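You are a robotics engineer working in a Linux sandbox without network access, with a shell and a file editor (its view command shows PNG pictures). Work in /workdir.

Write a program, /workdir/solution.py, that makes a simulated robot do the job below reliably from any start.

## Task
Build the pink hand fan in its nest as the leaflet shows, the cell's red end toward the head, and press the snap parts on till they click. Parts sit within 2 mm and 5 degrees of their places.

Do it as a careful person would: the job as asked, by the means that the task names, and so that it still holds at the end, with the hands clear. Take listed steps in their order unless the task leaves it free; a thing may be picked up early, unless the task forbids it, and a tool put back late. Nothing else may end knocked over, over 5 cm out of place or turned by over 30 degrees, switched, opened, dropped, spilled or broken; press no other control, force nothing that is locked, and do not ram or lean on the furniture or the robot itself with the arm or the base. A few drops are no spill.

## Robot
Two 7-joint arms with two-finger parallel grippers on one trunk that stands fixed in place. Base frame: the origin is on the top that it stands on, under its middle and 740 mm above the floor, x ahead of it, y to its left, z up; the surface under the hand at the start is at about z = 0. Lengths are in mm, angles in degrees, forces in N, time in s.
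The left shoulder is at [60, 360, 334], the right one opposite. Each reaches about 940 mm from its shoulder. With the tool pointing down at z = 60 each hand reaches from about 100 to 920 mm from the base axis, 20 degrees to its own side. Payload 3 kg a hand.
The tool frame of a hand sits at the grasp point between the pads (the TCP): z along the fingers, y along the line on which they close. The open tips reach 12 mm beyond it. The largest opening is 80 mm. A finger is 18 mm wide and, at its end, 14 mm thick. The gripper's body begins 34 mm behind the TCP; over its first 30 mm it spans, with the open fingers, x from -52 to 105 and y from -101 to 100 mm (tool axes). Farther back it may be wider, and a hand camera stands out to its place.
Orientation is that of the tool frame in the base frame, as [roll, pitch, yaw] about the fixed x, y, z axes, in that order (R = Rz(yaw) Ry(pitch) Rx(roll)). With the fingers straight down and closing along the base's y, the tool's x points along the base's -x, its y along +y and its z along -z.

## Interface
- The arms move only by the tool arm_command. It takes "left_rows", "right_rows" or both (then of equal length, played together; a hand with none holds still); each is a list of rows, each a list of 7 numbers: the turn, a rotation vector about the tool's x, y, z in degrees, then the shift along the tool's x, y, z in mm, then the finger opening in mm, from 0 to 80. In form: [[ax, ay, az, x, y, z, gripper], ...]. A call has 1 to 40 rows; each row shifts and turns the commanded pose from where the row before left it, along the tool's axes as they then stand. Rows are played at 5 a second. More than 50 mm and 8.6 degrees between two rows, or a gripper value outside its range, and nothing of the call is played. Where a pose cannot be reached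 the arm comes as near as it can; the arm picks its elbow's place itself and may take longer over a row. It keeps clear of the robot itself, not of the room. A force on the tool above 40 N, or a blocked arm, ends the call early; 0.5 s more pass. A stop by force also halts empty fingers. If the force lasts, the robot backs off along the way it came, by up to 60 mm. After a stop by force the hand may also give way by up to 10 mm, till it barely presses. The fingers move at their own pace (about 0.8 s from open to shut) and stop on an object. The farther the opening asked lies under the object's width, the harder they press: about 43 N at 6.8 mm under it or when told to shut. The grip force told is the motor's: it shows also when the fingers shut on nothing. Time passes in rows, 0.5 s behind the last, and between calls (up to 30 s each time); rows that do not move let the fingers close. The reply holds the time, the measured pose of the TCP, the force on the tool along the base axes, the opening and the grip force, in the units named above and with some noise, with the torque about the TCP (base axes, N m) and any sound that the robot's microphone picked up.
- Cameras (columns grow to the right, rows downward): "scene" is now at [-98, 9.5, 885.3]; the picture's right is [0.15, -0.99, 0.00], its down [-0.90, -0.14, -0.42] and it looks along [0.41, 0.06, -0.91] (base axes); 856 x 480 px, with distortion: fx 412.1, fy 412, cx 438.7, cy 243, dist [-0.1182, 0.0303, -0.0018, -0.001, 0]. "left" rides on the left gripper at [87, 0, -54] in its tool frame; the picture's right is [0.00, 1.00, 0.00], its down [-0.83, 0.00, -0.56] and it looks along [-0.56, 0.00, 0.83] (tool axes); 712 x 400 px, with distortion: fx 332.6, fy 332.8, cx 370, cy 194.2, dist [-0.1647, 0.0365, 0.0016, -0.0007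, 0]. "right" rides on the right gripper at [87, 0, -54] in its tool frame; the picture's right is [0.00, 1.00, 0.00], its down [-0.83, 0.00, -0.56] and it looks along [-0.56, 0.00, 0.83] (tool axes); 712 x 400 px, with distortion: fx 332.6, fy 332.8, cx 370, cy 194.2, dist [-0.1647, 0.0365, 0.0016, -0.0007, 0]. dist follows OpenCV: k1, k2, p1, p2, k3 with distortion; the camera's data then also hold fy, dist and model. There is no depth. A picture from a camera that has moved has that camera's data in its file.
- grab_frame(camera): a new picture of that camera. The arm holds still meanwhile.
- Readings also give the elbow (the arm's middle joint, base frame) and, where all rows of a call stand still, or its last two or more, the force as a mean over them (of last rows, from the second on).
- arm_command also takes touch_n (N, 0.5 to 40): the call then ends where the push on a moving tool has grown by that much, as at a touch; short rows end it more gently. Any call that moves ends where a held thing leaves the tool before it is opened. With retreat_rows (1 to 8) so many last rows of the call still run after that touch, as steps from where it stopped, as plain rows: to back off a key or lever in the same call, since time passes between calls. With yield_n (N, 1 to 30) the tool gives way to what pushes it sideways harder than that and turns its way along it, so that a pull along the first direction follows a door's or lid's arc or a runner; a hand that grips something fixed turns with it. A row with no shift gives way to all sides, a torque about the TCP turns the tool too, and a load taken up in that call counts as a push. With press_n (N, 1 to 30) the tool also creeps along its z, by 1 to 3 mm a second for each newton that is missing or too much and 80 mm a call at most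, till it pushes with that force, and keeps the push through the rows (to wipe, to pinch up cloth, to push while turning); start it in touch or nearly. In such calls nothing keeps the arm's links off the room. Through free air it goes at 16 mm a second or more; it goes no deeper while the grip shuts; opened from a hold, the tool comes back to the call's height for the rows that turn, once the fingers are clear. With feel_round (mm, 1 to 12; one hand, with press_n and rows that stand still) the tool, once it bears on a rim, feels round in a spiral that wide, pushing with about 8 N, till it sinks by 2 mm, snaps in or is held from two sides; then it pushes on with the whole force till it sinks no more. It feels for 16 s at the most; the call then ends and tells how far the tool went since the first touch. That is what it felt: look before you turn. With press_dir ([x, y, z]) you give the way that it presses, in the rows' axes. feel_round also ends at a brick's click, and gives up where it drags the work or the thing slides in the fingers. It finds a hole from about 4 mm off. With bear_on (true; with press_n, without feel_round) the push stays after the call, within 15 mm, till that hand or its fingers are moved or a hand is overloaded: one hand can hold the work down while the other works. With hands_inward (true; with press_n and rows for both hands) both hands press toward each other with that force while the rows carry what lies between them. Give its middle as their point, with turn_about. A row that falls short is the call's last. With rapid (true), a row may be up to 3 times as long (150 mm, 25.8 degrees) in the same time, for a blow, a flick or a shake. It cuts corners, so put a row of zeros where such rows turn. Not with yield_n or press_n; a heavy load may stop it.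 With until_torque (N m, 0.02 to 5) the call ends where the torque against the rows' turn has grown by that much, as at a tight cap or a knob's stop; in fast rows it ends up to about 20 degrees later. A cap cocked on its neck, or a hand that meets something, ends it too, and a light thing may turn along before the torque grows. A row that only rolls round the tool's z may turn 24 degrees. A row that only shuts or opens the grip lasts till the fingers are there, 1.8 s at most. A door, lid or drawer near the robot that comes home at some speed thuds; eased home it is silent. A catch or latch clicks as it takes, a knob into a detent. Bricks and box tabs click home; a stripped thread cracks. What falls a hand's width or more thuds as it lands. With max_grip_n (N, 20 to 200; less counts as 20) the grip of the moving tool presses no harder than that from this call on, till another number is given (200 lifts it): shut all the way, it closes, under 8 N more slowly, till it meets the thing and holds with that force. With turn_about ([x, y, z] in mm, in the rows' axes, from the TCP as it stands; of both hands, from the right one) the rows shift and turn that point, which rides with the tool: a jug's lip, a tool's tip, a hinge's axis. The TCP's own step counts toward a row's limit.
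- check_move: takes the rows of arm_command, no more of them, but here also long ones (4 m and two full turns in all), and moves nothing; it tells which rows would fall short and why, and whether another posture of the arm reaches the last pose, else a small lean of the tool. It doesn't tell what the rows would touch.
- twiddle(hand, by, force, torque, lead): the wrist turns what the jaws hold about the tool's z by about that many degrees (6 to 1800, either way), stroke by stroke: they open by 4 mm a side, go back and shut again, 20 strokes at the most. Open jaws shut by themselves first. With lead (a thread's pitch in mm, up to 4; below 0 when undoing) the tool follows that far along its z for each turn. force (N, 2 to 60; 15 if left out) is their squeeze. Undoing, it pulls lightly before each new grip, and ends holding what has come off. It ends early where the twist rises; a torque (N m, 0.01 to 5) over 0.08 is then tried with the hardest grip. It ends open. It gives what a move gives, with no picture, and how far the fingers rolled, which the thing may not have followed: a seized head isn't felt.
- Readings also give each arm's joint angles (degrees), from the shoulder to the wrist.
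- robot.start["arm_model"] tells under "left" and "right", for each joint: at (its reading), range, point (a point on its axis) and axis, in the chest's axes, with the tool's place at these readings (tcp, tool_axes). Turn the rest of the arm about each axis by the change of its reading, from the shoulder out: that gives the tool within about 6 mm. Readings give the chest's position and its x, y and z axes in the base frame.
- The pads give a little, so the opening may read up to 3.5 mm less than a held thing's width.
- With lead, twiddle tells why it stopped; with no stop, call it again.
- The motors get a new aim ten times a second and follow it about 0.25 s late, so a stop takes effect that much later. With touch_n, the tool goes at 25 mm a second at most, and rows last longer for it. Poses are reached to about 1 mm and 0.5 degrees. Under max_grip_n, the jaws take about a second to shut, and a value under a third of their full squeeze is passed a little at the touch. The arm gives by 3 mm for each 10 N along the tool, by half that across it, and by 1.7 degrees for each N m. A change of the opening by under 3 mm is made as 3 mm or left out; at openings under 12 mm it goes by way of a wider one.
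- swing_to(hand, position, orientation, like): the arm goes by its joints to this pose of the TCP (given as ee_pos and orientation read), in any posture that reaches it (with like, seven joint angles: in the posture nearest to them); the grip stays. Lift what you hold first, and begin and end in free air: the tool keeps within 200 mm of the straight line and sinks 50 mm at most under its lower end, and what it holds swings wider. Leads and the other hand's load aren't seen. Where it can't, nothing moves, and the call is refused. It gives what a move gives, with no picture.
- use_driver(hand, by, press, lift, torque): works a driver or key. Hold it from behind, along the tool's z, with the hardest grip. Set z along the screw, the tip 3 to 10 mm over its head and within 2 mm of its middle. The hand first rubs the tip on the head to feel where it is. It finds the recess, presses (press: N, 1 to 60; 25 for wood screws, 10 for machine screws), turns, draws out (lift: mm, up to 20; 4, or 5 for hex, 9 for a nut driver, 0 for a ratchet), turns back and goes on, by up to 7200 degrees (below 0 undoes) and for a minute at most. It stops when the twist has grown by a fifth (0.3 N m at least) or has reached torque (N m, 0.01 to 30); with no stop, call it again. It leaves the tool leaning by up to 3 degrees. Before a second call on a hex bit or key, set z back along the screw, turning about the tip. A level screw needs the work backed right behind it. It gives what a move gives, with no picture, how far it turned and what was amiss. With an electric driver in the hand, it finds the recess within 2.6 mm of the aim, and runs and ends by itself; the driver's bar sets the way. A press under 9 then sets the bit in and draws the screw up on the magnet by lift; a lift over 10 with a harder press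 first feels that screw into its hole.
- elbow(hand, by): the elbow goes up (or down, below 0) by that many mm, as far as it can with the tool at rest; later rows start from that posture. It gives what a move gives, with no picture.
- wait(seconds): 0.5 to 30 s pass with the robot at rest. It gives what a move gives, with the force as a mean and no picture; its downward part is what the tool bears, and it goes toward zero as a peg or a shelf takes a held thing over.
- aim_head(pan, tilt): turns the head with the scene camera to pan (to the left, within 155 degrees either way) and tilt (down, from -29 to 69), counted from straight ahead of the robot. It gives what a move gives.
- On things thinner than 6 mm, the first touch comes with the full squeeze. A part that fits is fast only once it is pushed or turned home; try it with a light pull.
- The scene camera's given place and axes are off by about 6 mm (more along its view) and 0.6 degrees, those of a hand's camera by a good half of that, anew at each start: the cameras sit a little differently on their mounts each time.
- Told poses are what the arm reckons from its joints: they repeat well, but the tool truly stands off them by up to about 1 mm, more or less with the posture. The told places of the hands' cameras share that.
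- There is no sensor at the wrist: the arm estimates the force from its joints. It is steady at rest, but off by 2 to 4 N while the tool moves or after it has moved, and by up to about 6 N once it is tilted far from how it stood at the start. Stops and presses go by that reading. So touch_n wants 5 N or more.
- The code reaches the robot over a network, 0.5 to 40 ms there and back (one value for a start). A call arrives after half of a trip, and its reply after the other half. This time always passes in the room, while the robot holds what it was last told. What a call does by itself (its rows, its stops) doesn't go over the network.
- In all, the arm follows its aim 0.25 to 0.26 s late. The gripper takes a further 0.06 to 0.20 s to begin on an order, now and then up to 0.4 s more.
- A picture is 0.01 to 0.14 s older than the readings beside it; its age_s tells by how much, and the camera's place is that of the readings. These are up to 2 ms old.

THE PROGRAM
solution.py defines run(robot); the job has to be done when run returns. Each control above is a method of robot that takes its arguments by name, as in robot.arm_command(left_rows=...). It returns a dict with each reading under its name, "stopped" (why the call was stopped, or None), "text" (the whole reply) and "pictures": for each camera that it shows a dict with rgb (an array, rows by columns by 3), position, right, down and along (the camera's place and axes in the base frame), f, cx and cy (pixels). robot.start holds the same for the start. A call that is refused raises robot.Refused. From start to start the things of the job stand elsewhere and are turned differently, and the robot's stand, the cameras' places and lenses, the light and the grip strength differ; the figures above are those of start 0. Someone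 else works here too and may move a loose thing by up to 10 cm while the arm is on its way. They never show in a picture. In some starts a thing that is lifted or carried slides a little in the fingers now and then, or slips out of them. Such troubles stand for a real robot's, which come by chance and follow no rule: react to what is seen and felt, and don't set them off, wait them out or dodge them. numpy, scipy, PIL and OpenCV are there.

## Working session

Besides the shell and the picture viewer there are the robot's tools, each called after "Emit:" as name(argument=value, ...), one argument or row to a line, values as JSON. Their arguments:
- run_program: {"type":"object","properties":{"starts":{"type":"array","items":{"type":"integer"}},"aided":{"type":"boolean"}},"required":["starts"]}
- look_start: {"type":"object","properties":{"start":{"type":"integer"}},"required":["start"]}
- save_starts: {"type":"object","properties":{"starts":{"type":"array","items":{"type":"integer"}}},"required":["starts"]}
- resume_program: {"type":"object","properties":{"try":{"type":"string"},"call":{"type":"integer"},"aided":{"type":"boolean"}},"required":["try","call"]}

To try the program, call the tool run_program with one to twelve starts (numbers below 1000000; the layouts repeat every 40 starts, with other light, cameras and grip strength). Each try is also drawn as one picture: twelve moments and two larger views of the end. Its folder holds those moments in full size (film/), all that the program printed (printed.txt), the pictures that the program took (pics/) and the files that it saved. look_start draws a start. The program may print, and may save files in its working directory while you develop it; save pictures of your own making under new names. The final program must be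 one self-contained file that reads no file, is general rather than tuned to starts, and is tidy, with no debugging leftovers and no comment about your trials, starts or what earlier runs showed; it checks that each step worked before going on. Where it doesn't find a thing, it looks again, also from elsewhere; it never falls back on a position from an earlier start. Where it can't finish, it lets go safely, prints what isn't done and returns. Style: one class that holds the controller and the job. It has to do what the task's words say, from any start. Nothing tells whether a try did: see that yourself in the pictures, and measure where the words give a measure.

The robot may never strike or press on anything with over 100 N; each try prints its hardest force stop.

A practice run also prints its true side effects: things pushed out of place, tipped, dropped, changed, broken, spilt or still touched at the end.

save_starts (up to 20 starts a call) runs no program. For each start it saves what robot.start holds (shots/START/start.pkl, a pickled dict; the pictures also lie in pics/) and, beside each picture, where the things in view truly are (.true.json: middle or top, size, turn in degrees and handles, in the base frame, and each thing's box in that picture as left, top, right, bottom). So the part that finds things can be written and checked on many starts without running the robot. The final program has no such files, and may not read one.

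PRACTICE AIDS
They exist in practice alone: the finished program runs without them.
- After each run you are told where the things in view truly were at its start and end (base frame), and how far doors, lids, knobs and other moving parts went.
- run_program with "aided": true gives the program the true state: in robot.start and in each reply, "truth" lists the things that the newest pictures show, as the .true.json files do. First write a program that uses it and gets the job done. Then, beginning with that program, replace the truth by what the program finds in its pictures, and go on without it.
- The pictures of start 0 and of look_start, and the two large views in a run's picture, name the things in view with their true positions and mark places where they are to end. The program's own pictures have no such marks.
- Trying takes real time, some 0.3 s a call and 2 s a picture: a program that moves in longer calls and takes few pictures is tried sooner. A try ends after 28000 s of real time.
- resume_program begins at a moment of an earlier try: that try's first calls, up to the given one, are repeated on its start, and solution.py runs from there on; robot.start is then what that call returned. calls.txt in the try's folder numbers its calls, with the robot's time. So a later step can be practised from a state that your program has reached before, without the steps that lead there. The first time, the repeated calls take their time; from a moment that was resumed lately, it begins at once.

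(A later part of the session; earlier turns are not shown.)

```bash
cd /workdir && cat dev/src/80_job*
```

```text
class FanBuilder(FanBuilder):  #JOIN
    # ------------------------------------------------------------ taking and setting down

    def seat_plan(self, side, name, in_hand):
        """The easiest way for an arm to hold a part over its seat: cost, posture and the part's yaw there."""
        bodies, in_tool, options = self.obstacles(name), np.r_[HAND_BALLS, finger_balls(PARTS[name].main.width)], []
        for yaw in PARTS[name].turns:
            goal = self.nest @ self.fan @ PARTS[name].seat @ shift(yaw=yaw) @ inv(in_hand)
            posture, cost = self.posture_for(side, [shift(z=HOVER) @ goal, goal], bodies, in_tool)
            options.append((cost + 0.3 * abs(wrapped(yaw_of(goal @ DOWN) - yaw_of(self.nest))), posture, yaw))
        return min(options, key=lambda option: option[0])

    def plain_grips(self, name):
        """Grips square to a part, from which it can go straight to its seat."""
        main = PARTS[name].main
        for yaw in main.yaws:
            tool = self.places[name] @ main_grip(name, yaw)
            if clearance(placed(tool, HAND_BALLS[:, :3]), HAND_BALLS[:, 3], COLUMNS).min() > 2:
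                yield grip_at(tool, main.width, 0, plain=True)

    def leaning_grips(self, name):
        """Grips for a part in a tight spot. A steep one, or one with little between the pads, only draws it out."""
        pose, part, asides = self.places[name], PARTS[name], np.arange(0, 9.1, 0.5)
        heading = bearing(outward(pose[:3, 3])) if part.round else yaw_of(pose)
        for way, pitch, roll in product(part.spare, (0, 12, -12, 22, -22, 28, -28, 33, -33, 42, 48), (0, 10, -10)):
            sines = np.abs(np.sin(np.radians([pitch, roll])))
            tips, top = placed(pose, [(way.x, 0, way.tips), (way.x, 0, way.top)])
            tips[2] += sines @ (8, way.width / 2 + 20)
            for yaw, skew in product(way.yaws, (0, 10, -10) if abs(pitch) > 25 else (0,)):
                tool = shift(*tips, heading + yaw + skew) @ DOWN @ turn(1, pitch) @ turn(0, roll) @ shift(z=-TIP)
                back = -np.sign(pitch) * unit(tool[:3, 0] * (1, 1, 0))
                centres = placed(tool, HAND_BALLS[:, :3]) + asides[:, None, None] * back
                allowed = asides[clearance(centres, HAND_BALLS[:, 3], COLUMNS).min(1) > 0.8]
                if not len(allowed):
                    continue
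                tool = shift(*allowed[0] * back) @ tool
                depth = TIP - placed(inv(tool), top)[2] - sines[1] * way.width / 2
                odd = (3 * tilt_of(inv(pose) @ tool @ DOWN) + 2 * abs(roll) + 3 * abs(skew) + abs(way.x - part.main.x)
                       + 10 * allowed[0] + 30 * max(0, 4.5 - depth) + 80 * (way.width != part.main.width))
                draws = pitch and pose[2, 3] < 2 and (depth < 2.5 or allowed[0] > 5 or pitch > 40)
                if depth > (0.5 if draws else 2.5):
                    yield grip_at(tool, way.width, odd, drawn=shift(*20 * back + (0, 0, 0.5)) @ tool if draws else None)

    def sweeps(self, name):
        """Ways for one finger of the wide-open hand to sweep a small round part away from an arm's base."""
        pose, way, away = self.places[name], PARTS[name].spare[0], outward(self.places[name][:3, 3])
        if not PARTS[name].round or way.tips > 2 or pose[2, 3] > 2 or norm(away) > 140:
            return
        for yaw, pitch, hand, height in product(range(0, 360, 5), (-33, -28, 42, 48), (1, -1), (4, 5, 6)):
            sweep, along = hand * (36.5 - way.width / 2), np.sign(pitch) * 9 - (height - 0.7) / np.sin(np.radians(pitch))
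            tool = shift(*pose[:2, 3], height, bearing(away) + yaw) @ DOWN @ turn(1, pitch) @ shift(along, sweep, -TIP)
            gain = hand * tool[:3, 1] @ unit(away)
            if gain > 0.3 and clearance(placed(tool, HAND_BALLS[:, :3]), HAND_BALLS[:, 3], COLUMNS).min() > 0.8:
                yield grip_at(tool, way.width, 160 + 20 * height - 100 * gain, sweep=sweep, openings=[79])

    def righting_grips(self, name):
        """Grips for a toppled part. The hand leans one way to take it and the other way to set it down.

        Where there is no room for that, it moves the part as it lies.
        """
        pose, body, tilt = self.places[name], MODELS[name][0].corners, tilt_of(self.places[name])
        along = pose[:3, 0] * max(0, np.ptp(body[:, 0]) / 2 - 20)
        floor = pose[2, 3] - grounded(pose, MODELS[name])[2, 3]
        headings = yaw_of(pose) + np.array(PARTS[name].main.yaws) if tilt > 170 else [bearing(pose[:3, 2])]
        pitches = (-48, -42, -33, -22, -12, 0, 12, 22, 33, 42, 48, 57)
        least = 88 if along.any() or (tilt > 170 and np.ptp(body[:, 0]) > 30) else min(80, tilt - 35)
        for heading, flip, first, last in product(headings, (0, 180), pitches, pitches):
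            frame, turned = shift(yaw=heading), last - first if flip else first - last
            if turned and not least < turned < 91:
                continue
            middle = placed(pose, body.mean(0)) + along * np.sign(along @ (frame[:3, 0] + (0, 0, 1)))
            tips = floor + max(1.3, 0.5 + 8 * np.sin(np.radians(abs(first))))
            depth = min(5, (middle[2] - tips) / np.cos(np.radians(first)))
            tool = shift(*middle, heading + flip) @ DOWN @ turn(1, first) @ shift(z=depth - TIP)
            rest = grounded(DOWN @ turn(1, last) @ inv(tool) @ pose, MODELS[name])
            hand = np.r_[HAND_BALLS + (0, 0, 0, 3), finger_balls(0)]
            fall = max(0, (hand[:, 3] - placed(rest @ inv(pose) @ tool, hand[:, :3])[:, 2]).max())
            if depth > -0.5 and fall < 5:
                rest = shift(*-placed(rest, body.mean(0))[:2], fall) @ rest
                odd = 2 * (90 - turned) + 10 * fall - 10 * depth + (250 + abs(first)) * (not turned) + 50
                yield grip_at(tool, np.ptp(placed(inv(frame) @ pose, body)[:, 1]), odd, rest=rest)

    def clear_grips(self, name, grips):
        """Those of some grips that keep clear of other things, each with the fingers' opening, easiest first."""
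        point, clear = self.places[name][None, :3, 3], []
        others = [body for body in self.obstacles(name) if clearance(point, 300.0, [body])[0] < 0]
        itself = posed(self.places[name], MODELS[name])
        for grip, opening in ((grip, opening) for grip in grips for opening in grip.openings):
            hand = np.concatenate([HAND_BALLS, *map(finger_balls, {opening, min(opening, grip.width + 15)})])
            poses = [grip.tool, grip.tool @ shift(z=-20)] + [grip.drawn] * (grip.drawn is not None)
            path = np.array([placed(pose, hand[:, :3]) for pose in poses])
            gap = np.minimum(self.gaps(path, hand[:, 3], others), path[..., 2] - hand[:, 3] + 10 * (hand[:, 2] > -20))
            gap = (gap - 2 * (hand[:, 2] < -20)).min()
            if gap > 1 and clearance(path[0, :len(HAND_BALLS)], HAND_BALLS[:, 3], itself).min() > 0:
                hover = grip.tool @ shift(z=-HOVER)
                blind = self.is_hidden(placed(grip.tool, (0, -grip.sweep, 0)), hover)
                cost = grip.odd + 10 * max(0, 8 - gap) + 2 * (grip.openings[0] - opening) + 100 * blind
                clear.append(SimpleNamespace(**vars(grip), opening=opening, hover=hover, hand=hand, blind=blind, cost=cost))
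        return sorted(clear, key=lambda grip: grip.cost)

    def is_barred(self, side, tool):
        """Whether a grip like this one has failed before."""
        return any(side == other and norm(tool - bad) < 6 and tilt_of(inv(bad) @ tool) < 4
                   and abs(yaw_of(inv(bad) @ tool)) < 10 for other, bad in self.barred)

    def choose_grip(self, name, for_seat, leaning=True):
        """The best clear and reachable way to take a part, or None."""
        pose, part, onward, options = self.places[name], PARTS[name], {}, []
        upright = tilt_of(pose) < 3 and pose[2, 3] < 2
        kinds = [self.plain_grips(name), chain(self.leaning_grips(name), self.sweeps(name)) if leaning else ()]
        for grips in [self.righting_grips(name)] if is_toppled(pose) else kinds:
            for grip in self.clear_grips(name, grips):
                least = min(onward.values(), default=0) if grip.plain else 400
                if options and grip.cost + least * for_seat > min(option.cost for option in options):
                    break
                for side in (side for side in self.nest_for if not self.is_barred(side, grip.tool)):
                    posture, effort = self.posture_for(side, [grip.hover, grip.tool], self.obstacles(), grip.hand)
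                    if posture is None:
                        continue
                    option = SimpleNamespace(**vars(grip), side=side, posture=posture)
                    option.part = shift(*grip.sweep * grip.tool[:3, 1]) @ pose
                    if part.round and name not in TURNS and not is_toppled(pose):
                        option.part = option.part @ shift(yaw=yaw_of(inv(pose) @ grip.tool @ DOWN))
                    direct = for_seat and upright and grip.plain and not grip.blind
                    way = side, direct, part.round or (inv(grip.tool) @ pose)[0, 0] > 0
                    if way not in onward:
                        onward[way] = min(400, self.seat_plan(side, name, inv(grip.tool) @ option.part)[0]) if direct else 400
                    stretch = max(0, norm((grip.tool[:3, 3] - SHOULDER[side])[:2]) - 620)
                    option.direct = onward[way] < 400
                    option.cost += effort + 0.5 * stretch + onward[way] * for_seat
                    options.append(option)
            if options and min(option.cost for option in options) < 250 + 400 * for_seat:
                break
        return min(options, key=lambda option: option.cost, default=None)

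    def hover_over(self, name, for_seat):
        """Finds a part, measures it from close by and returns the grip over which a hand then stands, or None."""
        view, sure, blocked = None, False, 0
        for _ in range(14):
            if name not in self.places and not self.search(name):
                return None
            grip = self.choose_grip(name, for_seat)
            there = grip is not None and view is not None and self.stands_over(grip)
            if grip is None or (not sure and (there or grip.blind)):
                blocked += grip is None
                view = self.look_down_on(self.places[name][:3, 3], (200, 280)) if blocked < 4 else None
                if view is None and grip is None:
                    return None
            else:
                self.set_fingers(grip.side, grip.opening)
                if there and self.can_glide(grip.side, grip.tool):
                    grip.view = view
                    return grip
                if there or not (self.take_turn(grip.side) and self.travel(grip.side, grip.posture)):
                    self.barred.append((grip.side, grip.tool))
                    continue
                if grip.blind:
                    continue
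                view = self.snap(grip.side)
            sure = view is not None and self.examine(view, name)
        return None

    def stands_over(self, grip):
        way = inv(self.tool(grip.side)) @ grip.hover
        return (norm(way[:3, 3]) < 15 and norm(turn_vector(way)) < 20
                and np.abs(self.joints(grip.side) - grip.posture).max() < 30)

    def note_loose(self):
        """Enters the part that leaves the hand as lying below it."""
        name, pose = self.held.name, self.tool(self.held.side) @ self.held.pose
        self.places[name] = grounded(pose, MODELS[name]) if is_toppled(pose) else shift(*pose[:2, 3], 0, yaw_of(pose))
        self.held = None

    def note_slip(self):
        self.slipped.add(self.held.name)
        self.note_loose()

    def holds(self):
        """Whether a part is in a hand. If the fingers no longer stand at its width, it hangs lower, by a thinner place."""
        if self.held:
            width = self.state[self.held.side + "_grip_width"]
            if width < 0.8:
                self.note_slip()
            elif self.held.firm and abs(width - self.held.width + 1) > 4:
                self.held.firm, self.held.pose = False, shift(z=8) @ self.held.pose
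        return self.held is not None

    def reach(self, grip):
        """Feels its way down to a grip and tells whether the hand got there."""
        if all(self.glide(grip.side, grip.tool @ shift(z=-rise), 5, touch_n=8) for rise in (32, 6)):
            self.glide(grip.side, grip.tool, 2, touch_n=8)
        return norm(self.tool(grip.side)[:3, 3] - grip.tool[:3, 3]) < 3

    def pinch(self, name, grip):
        """Shuts the fingers on a part and tells whether it is between them."""
        self.set_fingers(grip.side, 0)
        in_hand = inv(self.tool(grip.side)) @ grip.part
        in_hand[1, 3] -= placed(in_hand, placed(inv(grip.part) @ grip.tool, (0, 0, TIP)))[1]
        self.held = SimpleNamespace(side=grip.side, name=name, pose=in_hand, width=grip.width, rest=grip.rest, firm=True)
        if self.holds() and not self.held.firm:
            self.note_slip()
        return self.holds()

    def take(self, name, grip):
        """Grips and lifts a part, or only shifts it where the grip is meant for that. Tells whether it is in the hand."""
        side = grip.side
        if not (self.reach(grip) and (grip.sweep or self.pinch(name, grip))):
            self.set_fingers(side, grip.opening)
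            self.barred.append((side, grip.tool))
        elif grip.sweep:
            openings = np.arange(grip.width + 4, grip.opening, 4.0)[::-1]
            self.call("arm_command", **{side + "_rows": [[0] * 6 + [opening] for opening in openings.tolist()]})
            self.set_fingers(side, grip.width + 15)
            self.places[name] = grip.part
        elif grip.drawn is not None:
            self.glide(side, grip.drawn, 3, touch_n=8)
            self.note_loose()
            self.set_fingers(side, grip.opening)
        else:
            del self.places[name]
            if grip.direct:
                self.measure_grip(grip, self.snap(side))
        for goal in (self.tool(side) @ shift(z=-30), grip.hover):
            self.glide(side, goal, 10)
        return self.holds()

    def measure_grip(self, grip, view):
        """Measures how a part sits in the fingers, from the views of it before and after they shut."""
        held, tool = self.held, self.tool(grip.side)
        before, after, stood = inv(grip.view.pose) @ tool, inv(view.pose) @ tool, inv(tool) @ grip.part

        def poses_for(numbers):
            x, y, z, yaw, y_before, yaw_before = numbers
            return [before @ shift(x, y_before, z, yaw_before) @ stood, after @ shift(x, y, z, yaw) @ held.pose]

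        turning = 0.6 if held.name in TURNS else 0.01
        numbers, share, _ = fit_edges([grip.view, view], MODELS[held.name], poses_for,
                                      [1.5, 0.3, 0.08, turning, 0.5, turning], (8, 5, 3, 2.5))
        if share > 0.55:
            held.pose = shift(*numbers[:4]) @ held.pose
        held.view, held.gripped = view, held.pose

    def follow_slide(self, view):
        """Finds how the held part has slid between the pads since it was gripped; False if that can't be told."""
        held, camera = self.held, inv(self.mount[self.held.side])
        model, best, scores = posed(camera @ held.gripped, MODELS[held.name]), np.zeros(3), []
        for reach, step in ((0, 1), ((9, 12, 0), 0.6), ((1.5, 1.5, 6), 0.75), ((0.5, 0.5, 1), 0.25)):
            tries = best + list(product(*(np.arange(-far, far + 0.01, step) for far in np.broadcast_to(reach, 3))))
            slides = [shift(x, 0, z + TIP - 4) @ turn(1, pitch) @ shift(z=4 - TIP) for x, z, pitch in tries]
            merit = follow(held.view, view, model, camera @ slides @ inv(camera)) - np.abs(tries) @ (0.04, 0.004, 0.01)
            best, slide = tries[merit.argmax()], slides[merit.argmax()]
            scores.append(merit.max())
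        slid = scores[-1] > scores[0] + 0.07
        held.pose = slide @ held.gripped if slid else held.gripped
        return scores[-1] > 0.3 and not (slid and (abs(best[0]) > 4 or abs(best[2]) > 3))

    def lower(self, side, goal, overshoot, shy=np.eye(4)):
        """Lowers the hand toward a pose and a little beyond until it touches; returns how far above the pose it is."""
        self.glide(side, shy @ shift(z=35) @ goal)
        for pose, step in ((shy @ shift(z=21), 4), (shift(z=17), 2), (shift(z=11), 3), (shift(z=-overshoot), 1.5)):
            if not self.glide(side, pose @ goal, step, touch_n=7):
                break
        return self.tool(side)[2, 3] - goal[2, 3]

    def let_go(self, side, slack=9):
        """Opens the fingers a little and draws the hand up."""
        self.set_fingers(side, self.state[side + "_grip_width"] + slack)
        self.held = None
        self.glide(side, shift(z=HOVER) @ self.tool(side), 12)

    def is_handy(self, name, places):
        """Whether, with the loose things at these places, a part is easy to fit, or to turn over if it lies toppled."""
        now = self.built, self.places
        self.built, self.places = list(PARTS)[:list(PARTS).index(name)], places
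        grip = self.choose_grip(name, True, leaning=False)
        self.built, self.places = now
        return grip is not None and grip.cost < (450 if grip.direct else 650 * is_toppled(places[name]))

    def free_spots(self):
        """Postures and tool poses that stand the held part on the mat, first those from which it is handy."""
        side, name, main = self.held.side, self.held.name, PARTS[self.held.name].main
        bodies, in_tool = self.obstacles() + COLUMNS, self.tool_balls(side)
        spots = placed(self.nest, [(x, y, 0) for x in range(-300, 100, 25) for y in range(-500, 401, 25)])
        elsewhere = norm((spots - self.tool(side)[:3, 3])[:, :2], axis=1) > 75
        spots = spots[elsewhere & (self.gaps(spots + (0, 0, 5), 35.0, bodies) > 0)]
        awkward = {arm: 2 * np.maximum(np.abs(norm((spots - SHOULDER[arm])[:, :2], axis=1) - 480) - 140, 0) for arm in SIDES}
        onward = [awkward[arm] + min(400, self.seat_plan(arm, name, inv(main_grip(name, yaw)))[0])
                  for arm in self.nest_for for yaw in main.yaws[:2]]
        cramped = np.maximum(240 - cdist(spots[:, :2], [(0, 0), *(SHOULDER[arm][:2] for arm in SIDES)]).min(1), 0)
        cost = 0.2 * norm(spots - self.tool(side)[:3, 3], axis=1) + np.min(onward, 0) + awkward[side] / 2 + 2 * cramped
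        hand = np.r_[HAND_BALLS + (0, 0, 0, 8), finger_balls(main.width + 16) + (0, 0, 0, 14)]
        ground = balls(range(-180, 71, 10), range(-60, 61, 10), (3,), 10)
        stand = self.held.rest @ inv(self.held.pose)
        lying = self.held.rest if is_toppled(self.held.rest) else np.eye(4)
        hands = [main_grip(name, 0), stand]
        around = np.concatenate([ground[clearance(ground[:, :3], 7.0, MODELS[name]) < 0],
                                 *(np.c_[placed(tool, hand[:, :3]), hand[:, 3]] for tool in hands)])
        order, unhandy = np.argsort(cost), []
        for first in range(0, len(order), 8):
            options = []
            for i, yaw in product(order[first:first + 8], yaw_of(self.nest) + np.arange(0, 360, 45)):
                pose = shift(*spots[i], yaw) @ shift(-main.x)
                if self.gaps(placed(pose, around[:, :3]), around[:, 3], bodies).min() > 0:
                    goal = pose @ stand
                    posture, effort = self.posture_for(side, [shift(z=HOVER) @ goal, goal], bodies, in_tool)
                    options += [(cost[i] + effort, pose @ lying, posture, goal)] * (posture is not None)
            for _, pose, posture, goal in sorted(options, key=lambda option: option[0])[:5]:
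                if len(unhandy) < 40 and self.is_handy(name, {**self.places, name: pose}):
                    yield posture, goal
                else:
                    unhandy.append((posture, goal))
        yield from unhandy

    def put_aside(self):
        """Stands the held part on a free spot of the mat; False if it is lost on the way."""
        side, name = self.held.side, self.held.name
        for posture, goal in islice(self.free_spots(), 12):
            arrived = self.travel(side, posture)
            if not self.holds():
                return False
            if arrived and self.can_glide(side, goal):
                self.lower(side, goal, 8)
                kept = self.holds()
                if kept:
                    self.note_loose()
                self.let_go(side, 14)
                return kept
        raise RuntimeError(f"there is no room to set the {name} down")

    # ------------------------------------------------------------ fitting the parts

    def fit_fan(self, view):
        """The pose of the back shell, which has some play in the nest, or of its place there, as a hand's view shows it."""
        fan = [body for name in self.built for body in posed(PARTS[name].seat, MODELS[name])]
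        covers, nest = [solid(body.corners) for body in fan], self.nest_for[view.camera]
        fit = fit_pose([view], NEST + posed(self.fan, covers), nest, [1.2, 1.2, 0.6, 0.02, 0.02, 0.2], (8, 5, 3, 2.5))
        nest = fit.pose if fit.share > 0.6 and fit.count > 40 else nest
        if fan:
            shell = len(MODELS["back shell"])
            blocks = posed(shift(z=-PLATE), [solid(body.corners) for body in NEST])
            fit = fit_pose([view], blocks + fan[:shell] + covers[shell:], nest @ shift(z=PLATE),
                           [0.5, 0.8, 0.02, 0.01, 0.01, 0.4], (4, 2.5, 2.5))
            self.fan = inv(nest) @ fit.pose if fit.share > 0.6 else shift(z=PLATE)
        return nest @ self.fan

    def press(self, side, limit, lowest, rest):
        """Pushes down, harder by steps, until it clicks, the push reaches a limit or the tool sinks to a height."""
        for _ in range(16):
            self.call("arm_command", **{side + "_rows": [[0, 0, 0, 0, 0, 1.2, self.opening[side]]]})
            if self.clicked or self.force(side)[2] - rest > limit or self.tool(side)[2, 3] < lowest:
                break
        slack = max(0.0, self.force(side)[2] - rest) / 3.2
        self.call("arm_command", **{side + "_rows": [[0, 0, 0, 0, 0, -slack, self.opening[side]]]})

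    def seat(self, yaw, feel):
        """Measures the held part and its seat from above and lowers the one into the other.

        Returns the tool's pose for the seated part, or None with the hand raised again.
        """
        side, name, part = self.held.side, self.held.name, PARTS[self.held.name]
        above, view = self.tool(side), self.snap(side)
        if not (self.holds() and self.held.firm and self.follow_slide(view)):
            return None
        view.covers = view.covers + posed(inv(self.mount[side]) @ self.held.pose, MODELS[name])
        fan = self.fit_fan(view)
        goal = fan @ part.seat @ shift(yaw=yaw) @ inv(self.held.pose)
        if not self.can_glide(side, goal):
            return None
        height = self.lower(side, goal, 3, shift(*-part.shy * fan[:3, 0]))
        if feel and part.snaps + 2 < height < part.snaps + 10 and self.holds():
            self.call("arm_command", **{side + "_rows": [[0] * 7] * 3}, press_n=8, feel_round=3)
            height = self.tool(side)[2, 3] - goal[2, 3]
        if height < part.snaps + 2 and self.holds() and self.held.firm:
            return goal
        self.glide(side, shift(z=20) @ self.tool(side), 5)
        self.glide(side, above, 10)
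        return None

    def insert(self):
        """Brings the held part to its seat, presses it home and lets go of it. Tells whether that worked."""
        side, name, part = self.held.side, self.held.name, PARTS[self.held.name]
        _, posture, yaw = self.seat_plan(side, name, self.held.pose)
        if posture is None or not self.travel(side, posture):
            return False
        self.clicked, rest, goal = False, self.force(side)[2], None
        for feel in (False, False, True):
            if goal is None and self.holds() and self.held.firm:
                goal = self.seat(yaw, feel)
        if goal is None:
            return False
        seated = goal @ self.held.pose
        self.press(side, 28 if part.snaps else 15, goal[2, 3] - 1.5, rest)
        self.let_go(side)
        if part.snaps and not self.clicked:
            top = pose_of(placed(seated, (0, 0, part.thumb[0] + TIP)), goal[:3, :3])
            self.set_fingers(side, part.thumb[1])
            self.lower(side, top, 1)
            self.press(side, 33, top[2, 3] - 3, rest)
            proud = self.tool(side)[2, 3] - top[2, 3]
            self.glide(side, shift(z=HOVER) @ goal, 12)
            if not self.clicked and abs(proud) > 1:
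                self.places[name] = shift(z=max(proud, 0)) @ seated
                return False
        self.built.append(name)
        return True

    def move_aside(self, name, only_if_askew=False):
        """Moves a part to a free spot of the mat and tells whether it now lies there."""
        for _ in range(5):
            grip = self.hover_over(name, False)
            if grip is None:
                return False
            if only_if_askew and tilt_of(grip.part) < 3 and grip.part[2, 3] < 2:
                return True
            if self.take(name, grip) and self.put_aside():
                return True
        return False

    def clear_the_way(self):
        """Moves the parts aside that lie on the nest, on or against other things, or too near the fan to come."""
        for name, part in PARTS.items():
            if name not in self.places:
                continue
            corners = np.concatenate([body.corners for body in posed(self.places[name], MODELS[name])]) * (1, 1, 0)
            gap = clearance(corners, 0.0, posed(self.nest @ shift(z=-5), NEST[:1])).min()
            if gap < 39 and name != "back shell" and not self.is_handy(name, {name: self.places[name]}):
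                self.move_aside(name)
            elif part.rides or gap < -4:
                self.move_aside(name, only_if_askew=True)

    def culprits(self, name):
        """The loose parts that may be in the way of one that can't be reached, or lie on one that can't be found."""
        others = [other for other in PARTS if other in self.places and other != name]
        if name not in self.places:
            return [other for other in others if PARTS[other].rides]
        apart = {other: norm((self.places[other] - self.places[name])[:2, 3]) for other in others}
        return sorted((other for other in others if apart[other] < 150), key=apart.get)

    def install(self, name):
        """Takes a part and fits it, over again where something goes amiss."""
        moved = set()
        for _ in range(9):
            grip = self.hover_over(name, True)
            if grip is None:
                other = next((other for other in self.culprits(name) if other not in moved), None)
                if other is None:
                    raise RuntimeError(f"the {name} " + ("can't be reached" if name in self.places else "was not found"))
                moved.add(other)
                self.move_aside(other)
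            elif self.take(name, grip) and grip.direct and self.insert():
                return
            if self.holds():
                self.put_aside()
        raise RuntimeError(f"the {name} would not go into its place")

    def build(self):
        """Does the whole job, and says what is left where it can't."""
        try:
            self.get_bearings()
            for side in SIDES:
                self.rise(side)
            for side in SIDES:
                self.calibrate(side)
            self.survey()
            self.clear_the_way()
            for name in PARTS:
                self.install(name)
            print("The fan is built.")
        except (RuntimeError, self.robot.Refused) as trouble:
            print(f"Stopped: {trouble}. Not fitted: {', '.join(name for name in PARTS if name not in self.built)}.")
        if self.holds():
            self.set_down()
        for side in SIDES:
            self.park(side)

    def set_down(self):
        """Lets go of the held part on a free spot or, failing that, on whatever lies below the hand."""
        try:
            self.put_aside()
        except (RuntimeError, self.robot.Refused):
            side = self.held.side
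            self.glide(side, shift(z=-150) @ self.tool(side), 4, touch_n=7)
            self.let_go(side)


def run(robot):
    FanBuilder(robot).build()
```

```bash
cd /workdir && cat dev/src/70_calib*
```

```text
class FanBuilder(FanBuilder):  #JOIN
    def is_hidden(self, point, tool):
        """Whether something in the room stands between a point and the camera of a hand at this pose."""
        return clearance(np.linspace(placed(tool, EYE), point, 30), 3.0, self.room).min() < 0

    def view_from(self, side, point, distance, yaws):
        """Aims a hand's camera at a point from the easiest of some directions and returns its view, or None."""
        bodies, in_tool, options = self.obstacles(), self.tool_balls(side), []
        for yaw in yaws:
            tool = shift(*point, yaw) @ DOWN @ shift(*-(EYE + distance * GAZE))
            posture, cost = self.posture_for(side, [tool], bodies, in_tool)
            options.append((posture, cost - 30 * (yaw == yaws[0]) + 500 * self.is_hidden(point, tool)))
        for posture, _ in sorted(options, key=lambda option: option[1])[:3]:
            if posture is not None and self.take_turn(side) and self.travel(side, posture):
                return self.snap(side)
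        return None

    def look_down_on(self, point, distances):
        """A view of a point from well above, with whichever hand gets there, or None."""
        sides = sorted(self.nest_for, key=lambda side: abs(norm((point - SHOULDER[side])[:2]) - 450))
        views = (self.view_from(side, point, distance, range(0, 360, 45)) for distance in distances for side in sides)
        return next(filter(None, views), None)

    def find_nest(self, view, near, radius):
        """The pose of the nest in a view, or None. Its plate sets the camera's white balance."""
        fits = [fit_pose([view], self.station(MODELS), pose @ flip, [5, 5, 5, 0.1, 0.1, 3], (8, 5, 3, 2.5))
                for _, pose in spot(view, "nest", near, radius, 2)
                for flip in (np.eye(4), shift(-120, yaw=180))]
        fit = max(fits, key=lambda fit: fit.count, default=None)
        if fit is None or fit.share < 0.4 or fit.count < 100:
            return None
        spots = np.array([[(x, y, PLATE) for x in range(-170, 50, 6) for y in (-60, -52, -44, -36, 36, 60)]])
        colours, seen = top_view(view, placed(fit.pose, spots))
        plate = np.median(colours[seen], 0)
        self.gains[view.camera] = self.gains[view.camera] * plate[1] / plate
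        return fit.pose

    def find_room(self, view):
        """Places the leaflet, the next station's leaflet, and a wall at the mat's far edge and at its left one."""
        yaws = yaw_of(self.nest) + np.arange(-9, 10, 3)
        self.leaflet = match(view, LOOKS["leaflet"], placed(self.nest, (140, 0, 0)), 100, yaws)[0][1]
        colours, seen = top_view(view, map_points(0))
        mat = cv2.erode((is_mat(colours) & seen).astype(np.uint8), np.ones((9, 9))) > 0
        far, left = placed(inv(self.nest), map_points(0)[mat]).max(0)[:2] + 7
        walls = [prism(oblong(far, 2000, -2000, 2000), 0, 1500), prism(oblong(-2000, 2000, left, 2000), 0, 1500)]
        leaflets = posed(self.leaflet, [solid(tent(5))]) + posed(self.nest @ shift(100, -900), [solid(tent(25))])
        self.room = ROBOT_BODY + posed(self.nest, walls) + leaflets

    def get_bearings(self):
        """Finds the nest and the room with the scene camera, which looks round if it must."""
        view, (pan, tilt) = self.view_of("scene", self.robot.start["pictures"]["scene"]), (0, 60)
        for aside in (0, 25, -25, 50, -50, None):
            pose = self.find_nest(view, (380, 150, 0), 420)
            if pose is not None:
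                self.nest = shift(*pose[:2, 3], 0, yaw_of(pose))
                self.find_room(view)
                return self.carve(view)
            if aside is not None:
                for side in SIDES:
                    self.glide(side, shift(-30, 0, 50) @ self.tool(side))
                self.call("aim_head", pan=pan + aside, tilt=tilt)
                view = self.snap("scene")
        raise RuntimeError("the nest was not found")

    def rise(self, side):
        """Lifts a hand above the leaflet's top edge; fingers that are close to its sheet first follow its slope."""
        fingers = finger_balls(self.opening[side])
        if clearance(placed(self.tool(side), fingers[:, :3]), fingers[:, 3], posed(self.leaflet, [solid(tent(0))])).min() < 35:
            self.glide(side, shift(*self.leaflet[:3, :3] @ (14, 0, 40)) @ self.tool(side), 5, touch_n=7)
        if self.tool(side)[2, 3] < 320:
            self.glide(side, shift(z=330 - self.tool(side)[2, 3]) @ self.tool(side))

    def calibrate(self, side):
        """Finds how a hand's camera sits on its mount from views of the nest from several sides."""
        nest, views = self.nest, []
        for x, distance, yaws in ((-55, 250, (0, 30, -30)), (10, 165, (-90, -60, -30)), (-130, 165, (-90, -60, -120)),
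                                  (-130, 165, (90, 60, 120)), (10, 165, (90, 60, 30))):
            view = self.view_from(side, placed(nest, (x, 0, PLATE)), distance, yaws)
            if view and not views:
                seen = self.find_nest(view, nest[:3, 3], 50)
                nest = nest if seen is None else shift(*seen[:2, 3], 0, yaw_of(nest))
            views += [view] if view else []
        if len(views) < 3:
            return
        cameras = [inv(view.pose) @ nest for view in views]

        def poses_for(numbers):
            return [inv(nudge(numbers[:6])) @ camera @ nudge(numbers[6:12]) @ shift(*offset)
                    for camera, offset in zip(cameras, numbers[12:].reshape(-1, 3))]

        spread = np.r_[5, 5, 5, 0.5, 0.5, 0.5, 8, 8, 0.02, 0.01, 0.01, 2, np.full(3 * len(views), 0.06)]
        numbers, share, _ = fit_edges(views, NEST, poses_for, spread, (24, 16, 10, 6, 4, 3, 2.5, 2.5))
        if share > 0.5:
            self.mount[side] = self.mount[side] @ nudge(numbers[:6])
            self.nest = self.nest_for[side] = nest @ nudge(numbers[6:12])

    # ------------------------------------------------------------ finding the parts

    def carve(self, view):
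        """Adds what a view shows of bare mat and known things to the map of where nothing unknown stands."""
        points = map_points(0)
        colours, seen = top_view(view, points)
        if view.camera in SIDES:
            seen &= norm(points - view.pose[:3, 3], axis=-1) < 3 * view.pose[2, 3]
        self.flat |= seen & (is_mat(colours) | silhouette(view.pose[:3, 3], self.known_bodies(), 12))
        unknown = cv2.morphologyEx((~self.flat).astype(np.uint8), cv2.MORPH_OPEN, np.ones((5, 5)))
        self.clutter = CELL * cv2.distanceTransform(1 - unknown, cv2.DIST_L2, 5)

    def note_parts(self, view, names, near, radius):
        """Enters the things that a view shows by their colours."""
        view = SimpleNamespace(**vars(view))
        leaflet = posed(inv(view.pose) @ self.leaflet, [solid(tent(8))])
        view.covers = view.covers + leaflet * bool((leaflet[0].corners[:, 2] > 0.5 * norm(leaflet[0].corners, axis=1)).all())
        for name in names:
            taken = [] if name in PARTS and PARTS[name].rides else self.known_bodies()
            centre = np.concatenate([body.corners for body in MODELS[name]]).mean(0) * (1, 1, 0) + (0, 0, 2)
            options = [(score * 0.6 ** sum(other == name and norm(place - pose[:3, 3]) < 25 for other, place in self.misled),
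                        pose) for score, pose in spot(view, name, near, radius)
                       if clearance(placed(pose, centre)[None], 0.0, taken + self.room)[0] > 0]
            score, pose = max(options, key=lambda option: option[0], default=(0, None))
            if score > (PARTS[name].least if name in PARTS else 0.6):
                self.places[name] = pose

    def survey(self):
        """Looks over the table with both arms parked, and starts a new list and map of what lies on it."""
        for side in SIDES:
            self.park(side)
        view = self.snap("scene")
        seen = self.find_nest(view, self.nest[:3, 3], 50)
        if seen is not None and self.nest_for:
            self.mount["scene"] = self.mount["scene"] @ inv(view.pose) @ self.nest @ inv(seen) @ view.pose
        view = self.view_of("scene", self.state["pictures"]["scene"])
        self.find_room(view)
        self.places, self.flat = {}, footprints() | silhouette((0, 0, 1e6), self.room[len(ROBOT_BODY):], 14)
        wanted = ["back shell", "front guard", "rotor", "badge", "handle shell", "cell rest", "clamp ring", "motor",
                  "push button", "cell", "switch board"]
        self.note_parts(view, [name for name in wanted if name not in self.built], placed(self.nest, (-110, 0, 0)), 520)
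        self.carve(view)

    def search(self, name):
        """Looks for a part that is not on the list: with the scene camera, then from above with the hands."""
        self.survey()
        missed = [place for other, place in self.misled if other == name]
        first = missed[:2] + [placed(self.nest, (-60, 0, 0))] * (name in self.slipped)
        spots = [placed(self.nest, (x, y, 0)) for x in (-330, -130, 60, 230) for y in (-380, -150, 150, 380)
                 if x < 100 or abs(y) > 200]
        while name not in self.places and spots:
            hidden = map_points(0)[~self.flat][::20]
            unseen = [(norm(hidden - point, axis=1) < 130).sum() for point in spots]
            point = first.pop(0) if first else spots.pop(int(np.argmax(unseen)))
            view = self.look_down_on(point, (300, 220))
            if view:
                missing = [other for other in PARTS if other not in self.places and other not in self.built]
                self.note_parts(view, missing, point, 260)
                fit = None if name in self.places else self.identify(view, name, shift(*point), 200)
                if fit and fit.share > 0.7 and all(norm(place - fit.pose[:3, 3]) > 25 for place in missed):
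                    self.places[name] = fit.pose
                self.carve(view)
        if name not in self.places and missed:
            self.misled = [entry for entry in self.misled if entry[0] != name]
            self.survey()
        return name in self.places

    def fit_part(self, view, name, guess):
        """Fits a part's edges from a rough pose: flat on the mat or, where that suits them better, raised or leaning."""
        model, yaw = MODELS[name], 6 if name in TURNS else 0.01
        guesses = [guess @ shift(yaw=angle) for angle in range(0, 360, {"handle shell": 180, "switch board": 90}.get(name, 360))]
        flat = max((fit_pose([view], model, shift(*start[:2, 3], 0, yaw_of(start)), [5, 5, 0.02, 0.01, 0.01, yaw],
                             (*first, 5, 3, 2.5)) for start in guesses for first in ((8,), (20, 12, 8))),
                   key=lambda fit: fit.count)
        if flat.share > 0.5 and not (PARTS[name].rides or name in self.slipped or guess[2, 3] > 2):
            return flat
        toward = (view.pose[:3, 3] - guess[:3, 3]) / view.pose[2, 3]
        leans = [np.eye(4), turn(1, 18), turn(1, -18)] + [turn(0, 18), turn(0, -18)] * (name != "cell")
        spread = [5, 5, 5, 0.01 if name == "cell" else 10, 10, yaw]
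        free = max((fit_pose([view], model, shift(*toward * rise) @ start @ lean, spread, (12, 8, 5, 3, 2.5, 2.5))
                    for start in (flat.pose, *guesses) for rise in (0, 10) for lean in leans), key=lambda fit: fit.count)
        askew = free.pose[2, 3] > 2 or tilt_of(free.pose) > 6
        return free if askew and free.count > 1.1 * flat.count else flat

    def fit_toppled(self, view, name, guess):
        """The fit of a part that lies on its side or upside down near a rough pose, or None if it looks upright."""
        model, mark = TOPPLES[name].model, TOPPLES[name].mark
        camera, middle, fits = view.pose[:3, 3], model[0].corners.mean(0), []
        ray, floor = placed(guess, middle) - camera, guess[2, 3] - grounded(guess, model)[2, 3]
        for rest in TOPPLES[name].rests:
            rest = shift(*-placed(rest, middle)[:2]) @ rest
            point = camera + ray * (floor + placed(rest, middle)[2] - camera[2]) / ray[2]
            same = PARTS[name].round and abs(rest[2, 2]) > 0.99
            for yaw in yaw_of(guess) + np.arange(0, 360, 360 if same else 30):
                fits.append(fit_pose([view], posed(rest, model), shift(*point[:2], floor, yaw),
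                                     [5, 5, 3 if floor > 2 else 0.6, 0.01, 0.01, 15], (14, 8, 5, 3, 2.5)))
                fits[-1].pose = fits[-1].pose @ rest
        best = max(fits, key=lambda fit: fit.count * fit.share ** (1 if name == "motor" else 2))
        best.share /= TOPPLES[name].plain
        if mark:
            normal, sight = unit(mark.corners.mean(0) - middle), unit(placed(best.pose, middle) - camera)
            ways = best.pose, best.pose @ shift(z=2 * middle[2]) @ turn(0, 180)
            shown, hidden = sorted(ways, key=lambda pose: pose[:3, :3] @ normal @ sight)
            if abs(best.pose[:3, 2] @ sight) > 0.45:
                best.pose = shown if shows(view, *posed(inv(view.pose) @ shown, [mark])) > 0.25 else hidden
            elif is_toppled(guess):
                best.pose = max(ways, key=lambda pose: pose[:3, 2] @ guess[:3, 2])
        return best if is_toppled(best.pose) and best.share > 0.5 else None

    def depth_in_plate(self, name, pose, height):
        """How far the point at some height under a part's middle lies inside the nest's plate."""
        point = placed(pose, (PARTS[name].main.x, 0, 0)) + (0, 0, height)
        return -clearance(point[None], 0.0, posed(self.nest, NEST[:1]))[0]

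    def identify(self, view, name, believed, radius):
        """The best fit of a part's edges at its likely places round a pose, or None.

        A part that has slipped from a hand is also sought on top of the nest and the fan, and toppled.
        """
        fit = self.fit_toppled(view, name, believed) if is_toppled(believed) else None
        if fit and fit.share > 0.6:
            return fit
        leads = spot(view, name, believed[:3, 3] * (1, 1, 0), radius, 2)
        for height in range(10, 51, 8) if name in self.slipped else ():
            leads += [lead for lead in spot(view, name, placed(self.nest, (-60, 0, height)), 130, 1)
                      if self.depth_in_plate(name, lead[1], 5 - height) > -10]
        if name in self.slipped & set(TOPPLES) and TOPPLES[name].look:
            leads += match(view, TOPPLES[name].look, believed[:3, 3] * (1, 1, 0), radius, [0], 2)
        leads.sort(key=lambda lead: -lead[0])
        close = sum(score > 0.85 * leads[0][0] for score, _ in leads[:3])
        hunch = match(view, LOOKS[name], believed[:3, 3], 2, [yaw_of(believed)])
        rated = []
        for group in (leads[:close] + hunch, leads[close:3]):
            for score, guess in (lead for lead in group if lead[0] > 0.5 * PARTS[name].least):
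                fit = self.fit_part(view, name, guess)
                toppled = self.fit_toppled(view, name, guess) if name in self.slipped & set(TOPPLES) else None
                fit = toppled if toppled and (tilt_of(fit.pose) < 1 or toppled.share > fit.share - 0.25) else fit
                if fit.share > 0.4 and fit.count > 20 and self.depth_in_plate(name, fit.pose, 2.5) < 1:
                    if fit.share > 0.75:
                        return fit
                    rated.append((score * fit.share ** 2, fit))
            if rated:
                return max(rated, key=lambda option: option[0])[1]
        return None

    def examine(self, view, name):
        """Measures a part, and the things round it, in a hand's view. A part that isn't there leaves the list.

        Tells whether the measure is sure: a good fit, or one that bears out what was believed.
        """
        believed = self.places.pop(name)
        for other, pose in self.places.items():
            if tilt_of(pose) < 1 and in_sight(view, placed(inv(view.pose), pose[:3, 3]), 20):
                fit = fit_pose([view], MODELS[other], pose, [4, 4, 0.02, 0.01, 0.01, 3 if other in TURNS else 0.01])
                if fit.share > 0.6 and fit.count > 25:
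                    self.places[other] = fit.pose
        fit, steady = self.identify(view, name, believed, 130), False
        if fit:
            change = inv(believed) @ fit.pose
            turned = abs(wrapped(yaw_of(change), 360 if name == "handle shell" else TURNS.get(name, (1,))[0]))
            steady = norm(change[:3, 3]) < 3.5 and max(turned, tilt_of(change)) < 6
        if steady or (fit and fit.share > 0.5):
            self.places[name] = fit.pose
        else:
            self.misled.append((name, believed[:3, 3]))
        self.carve(view)
        return name in self.places and (steady or fit.share > 0.7)
```

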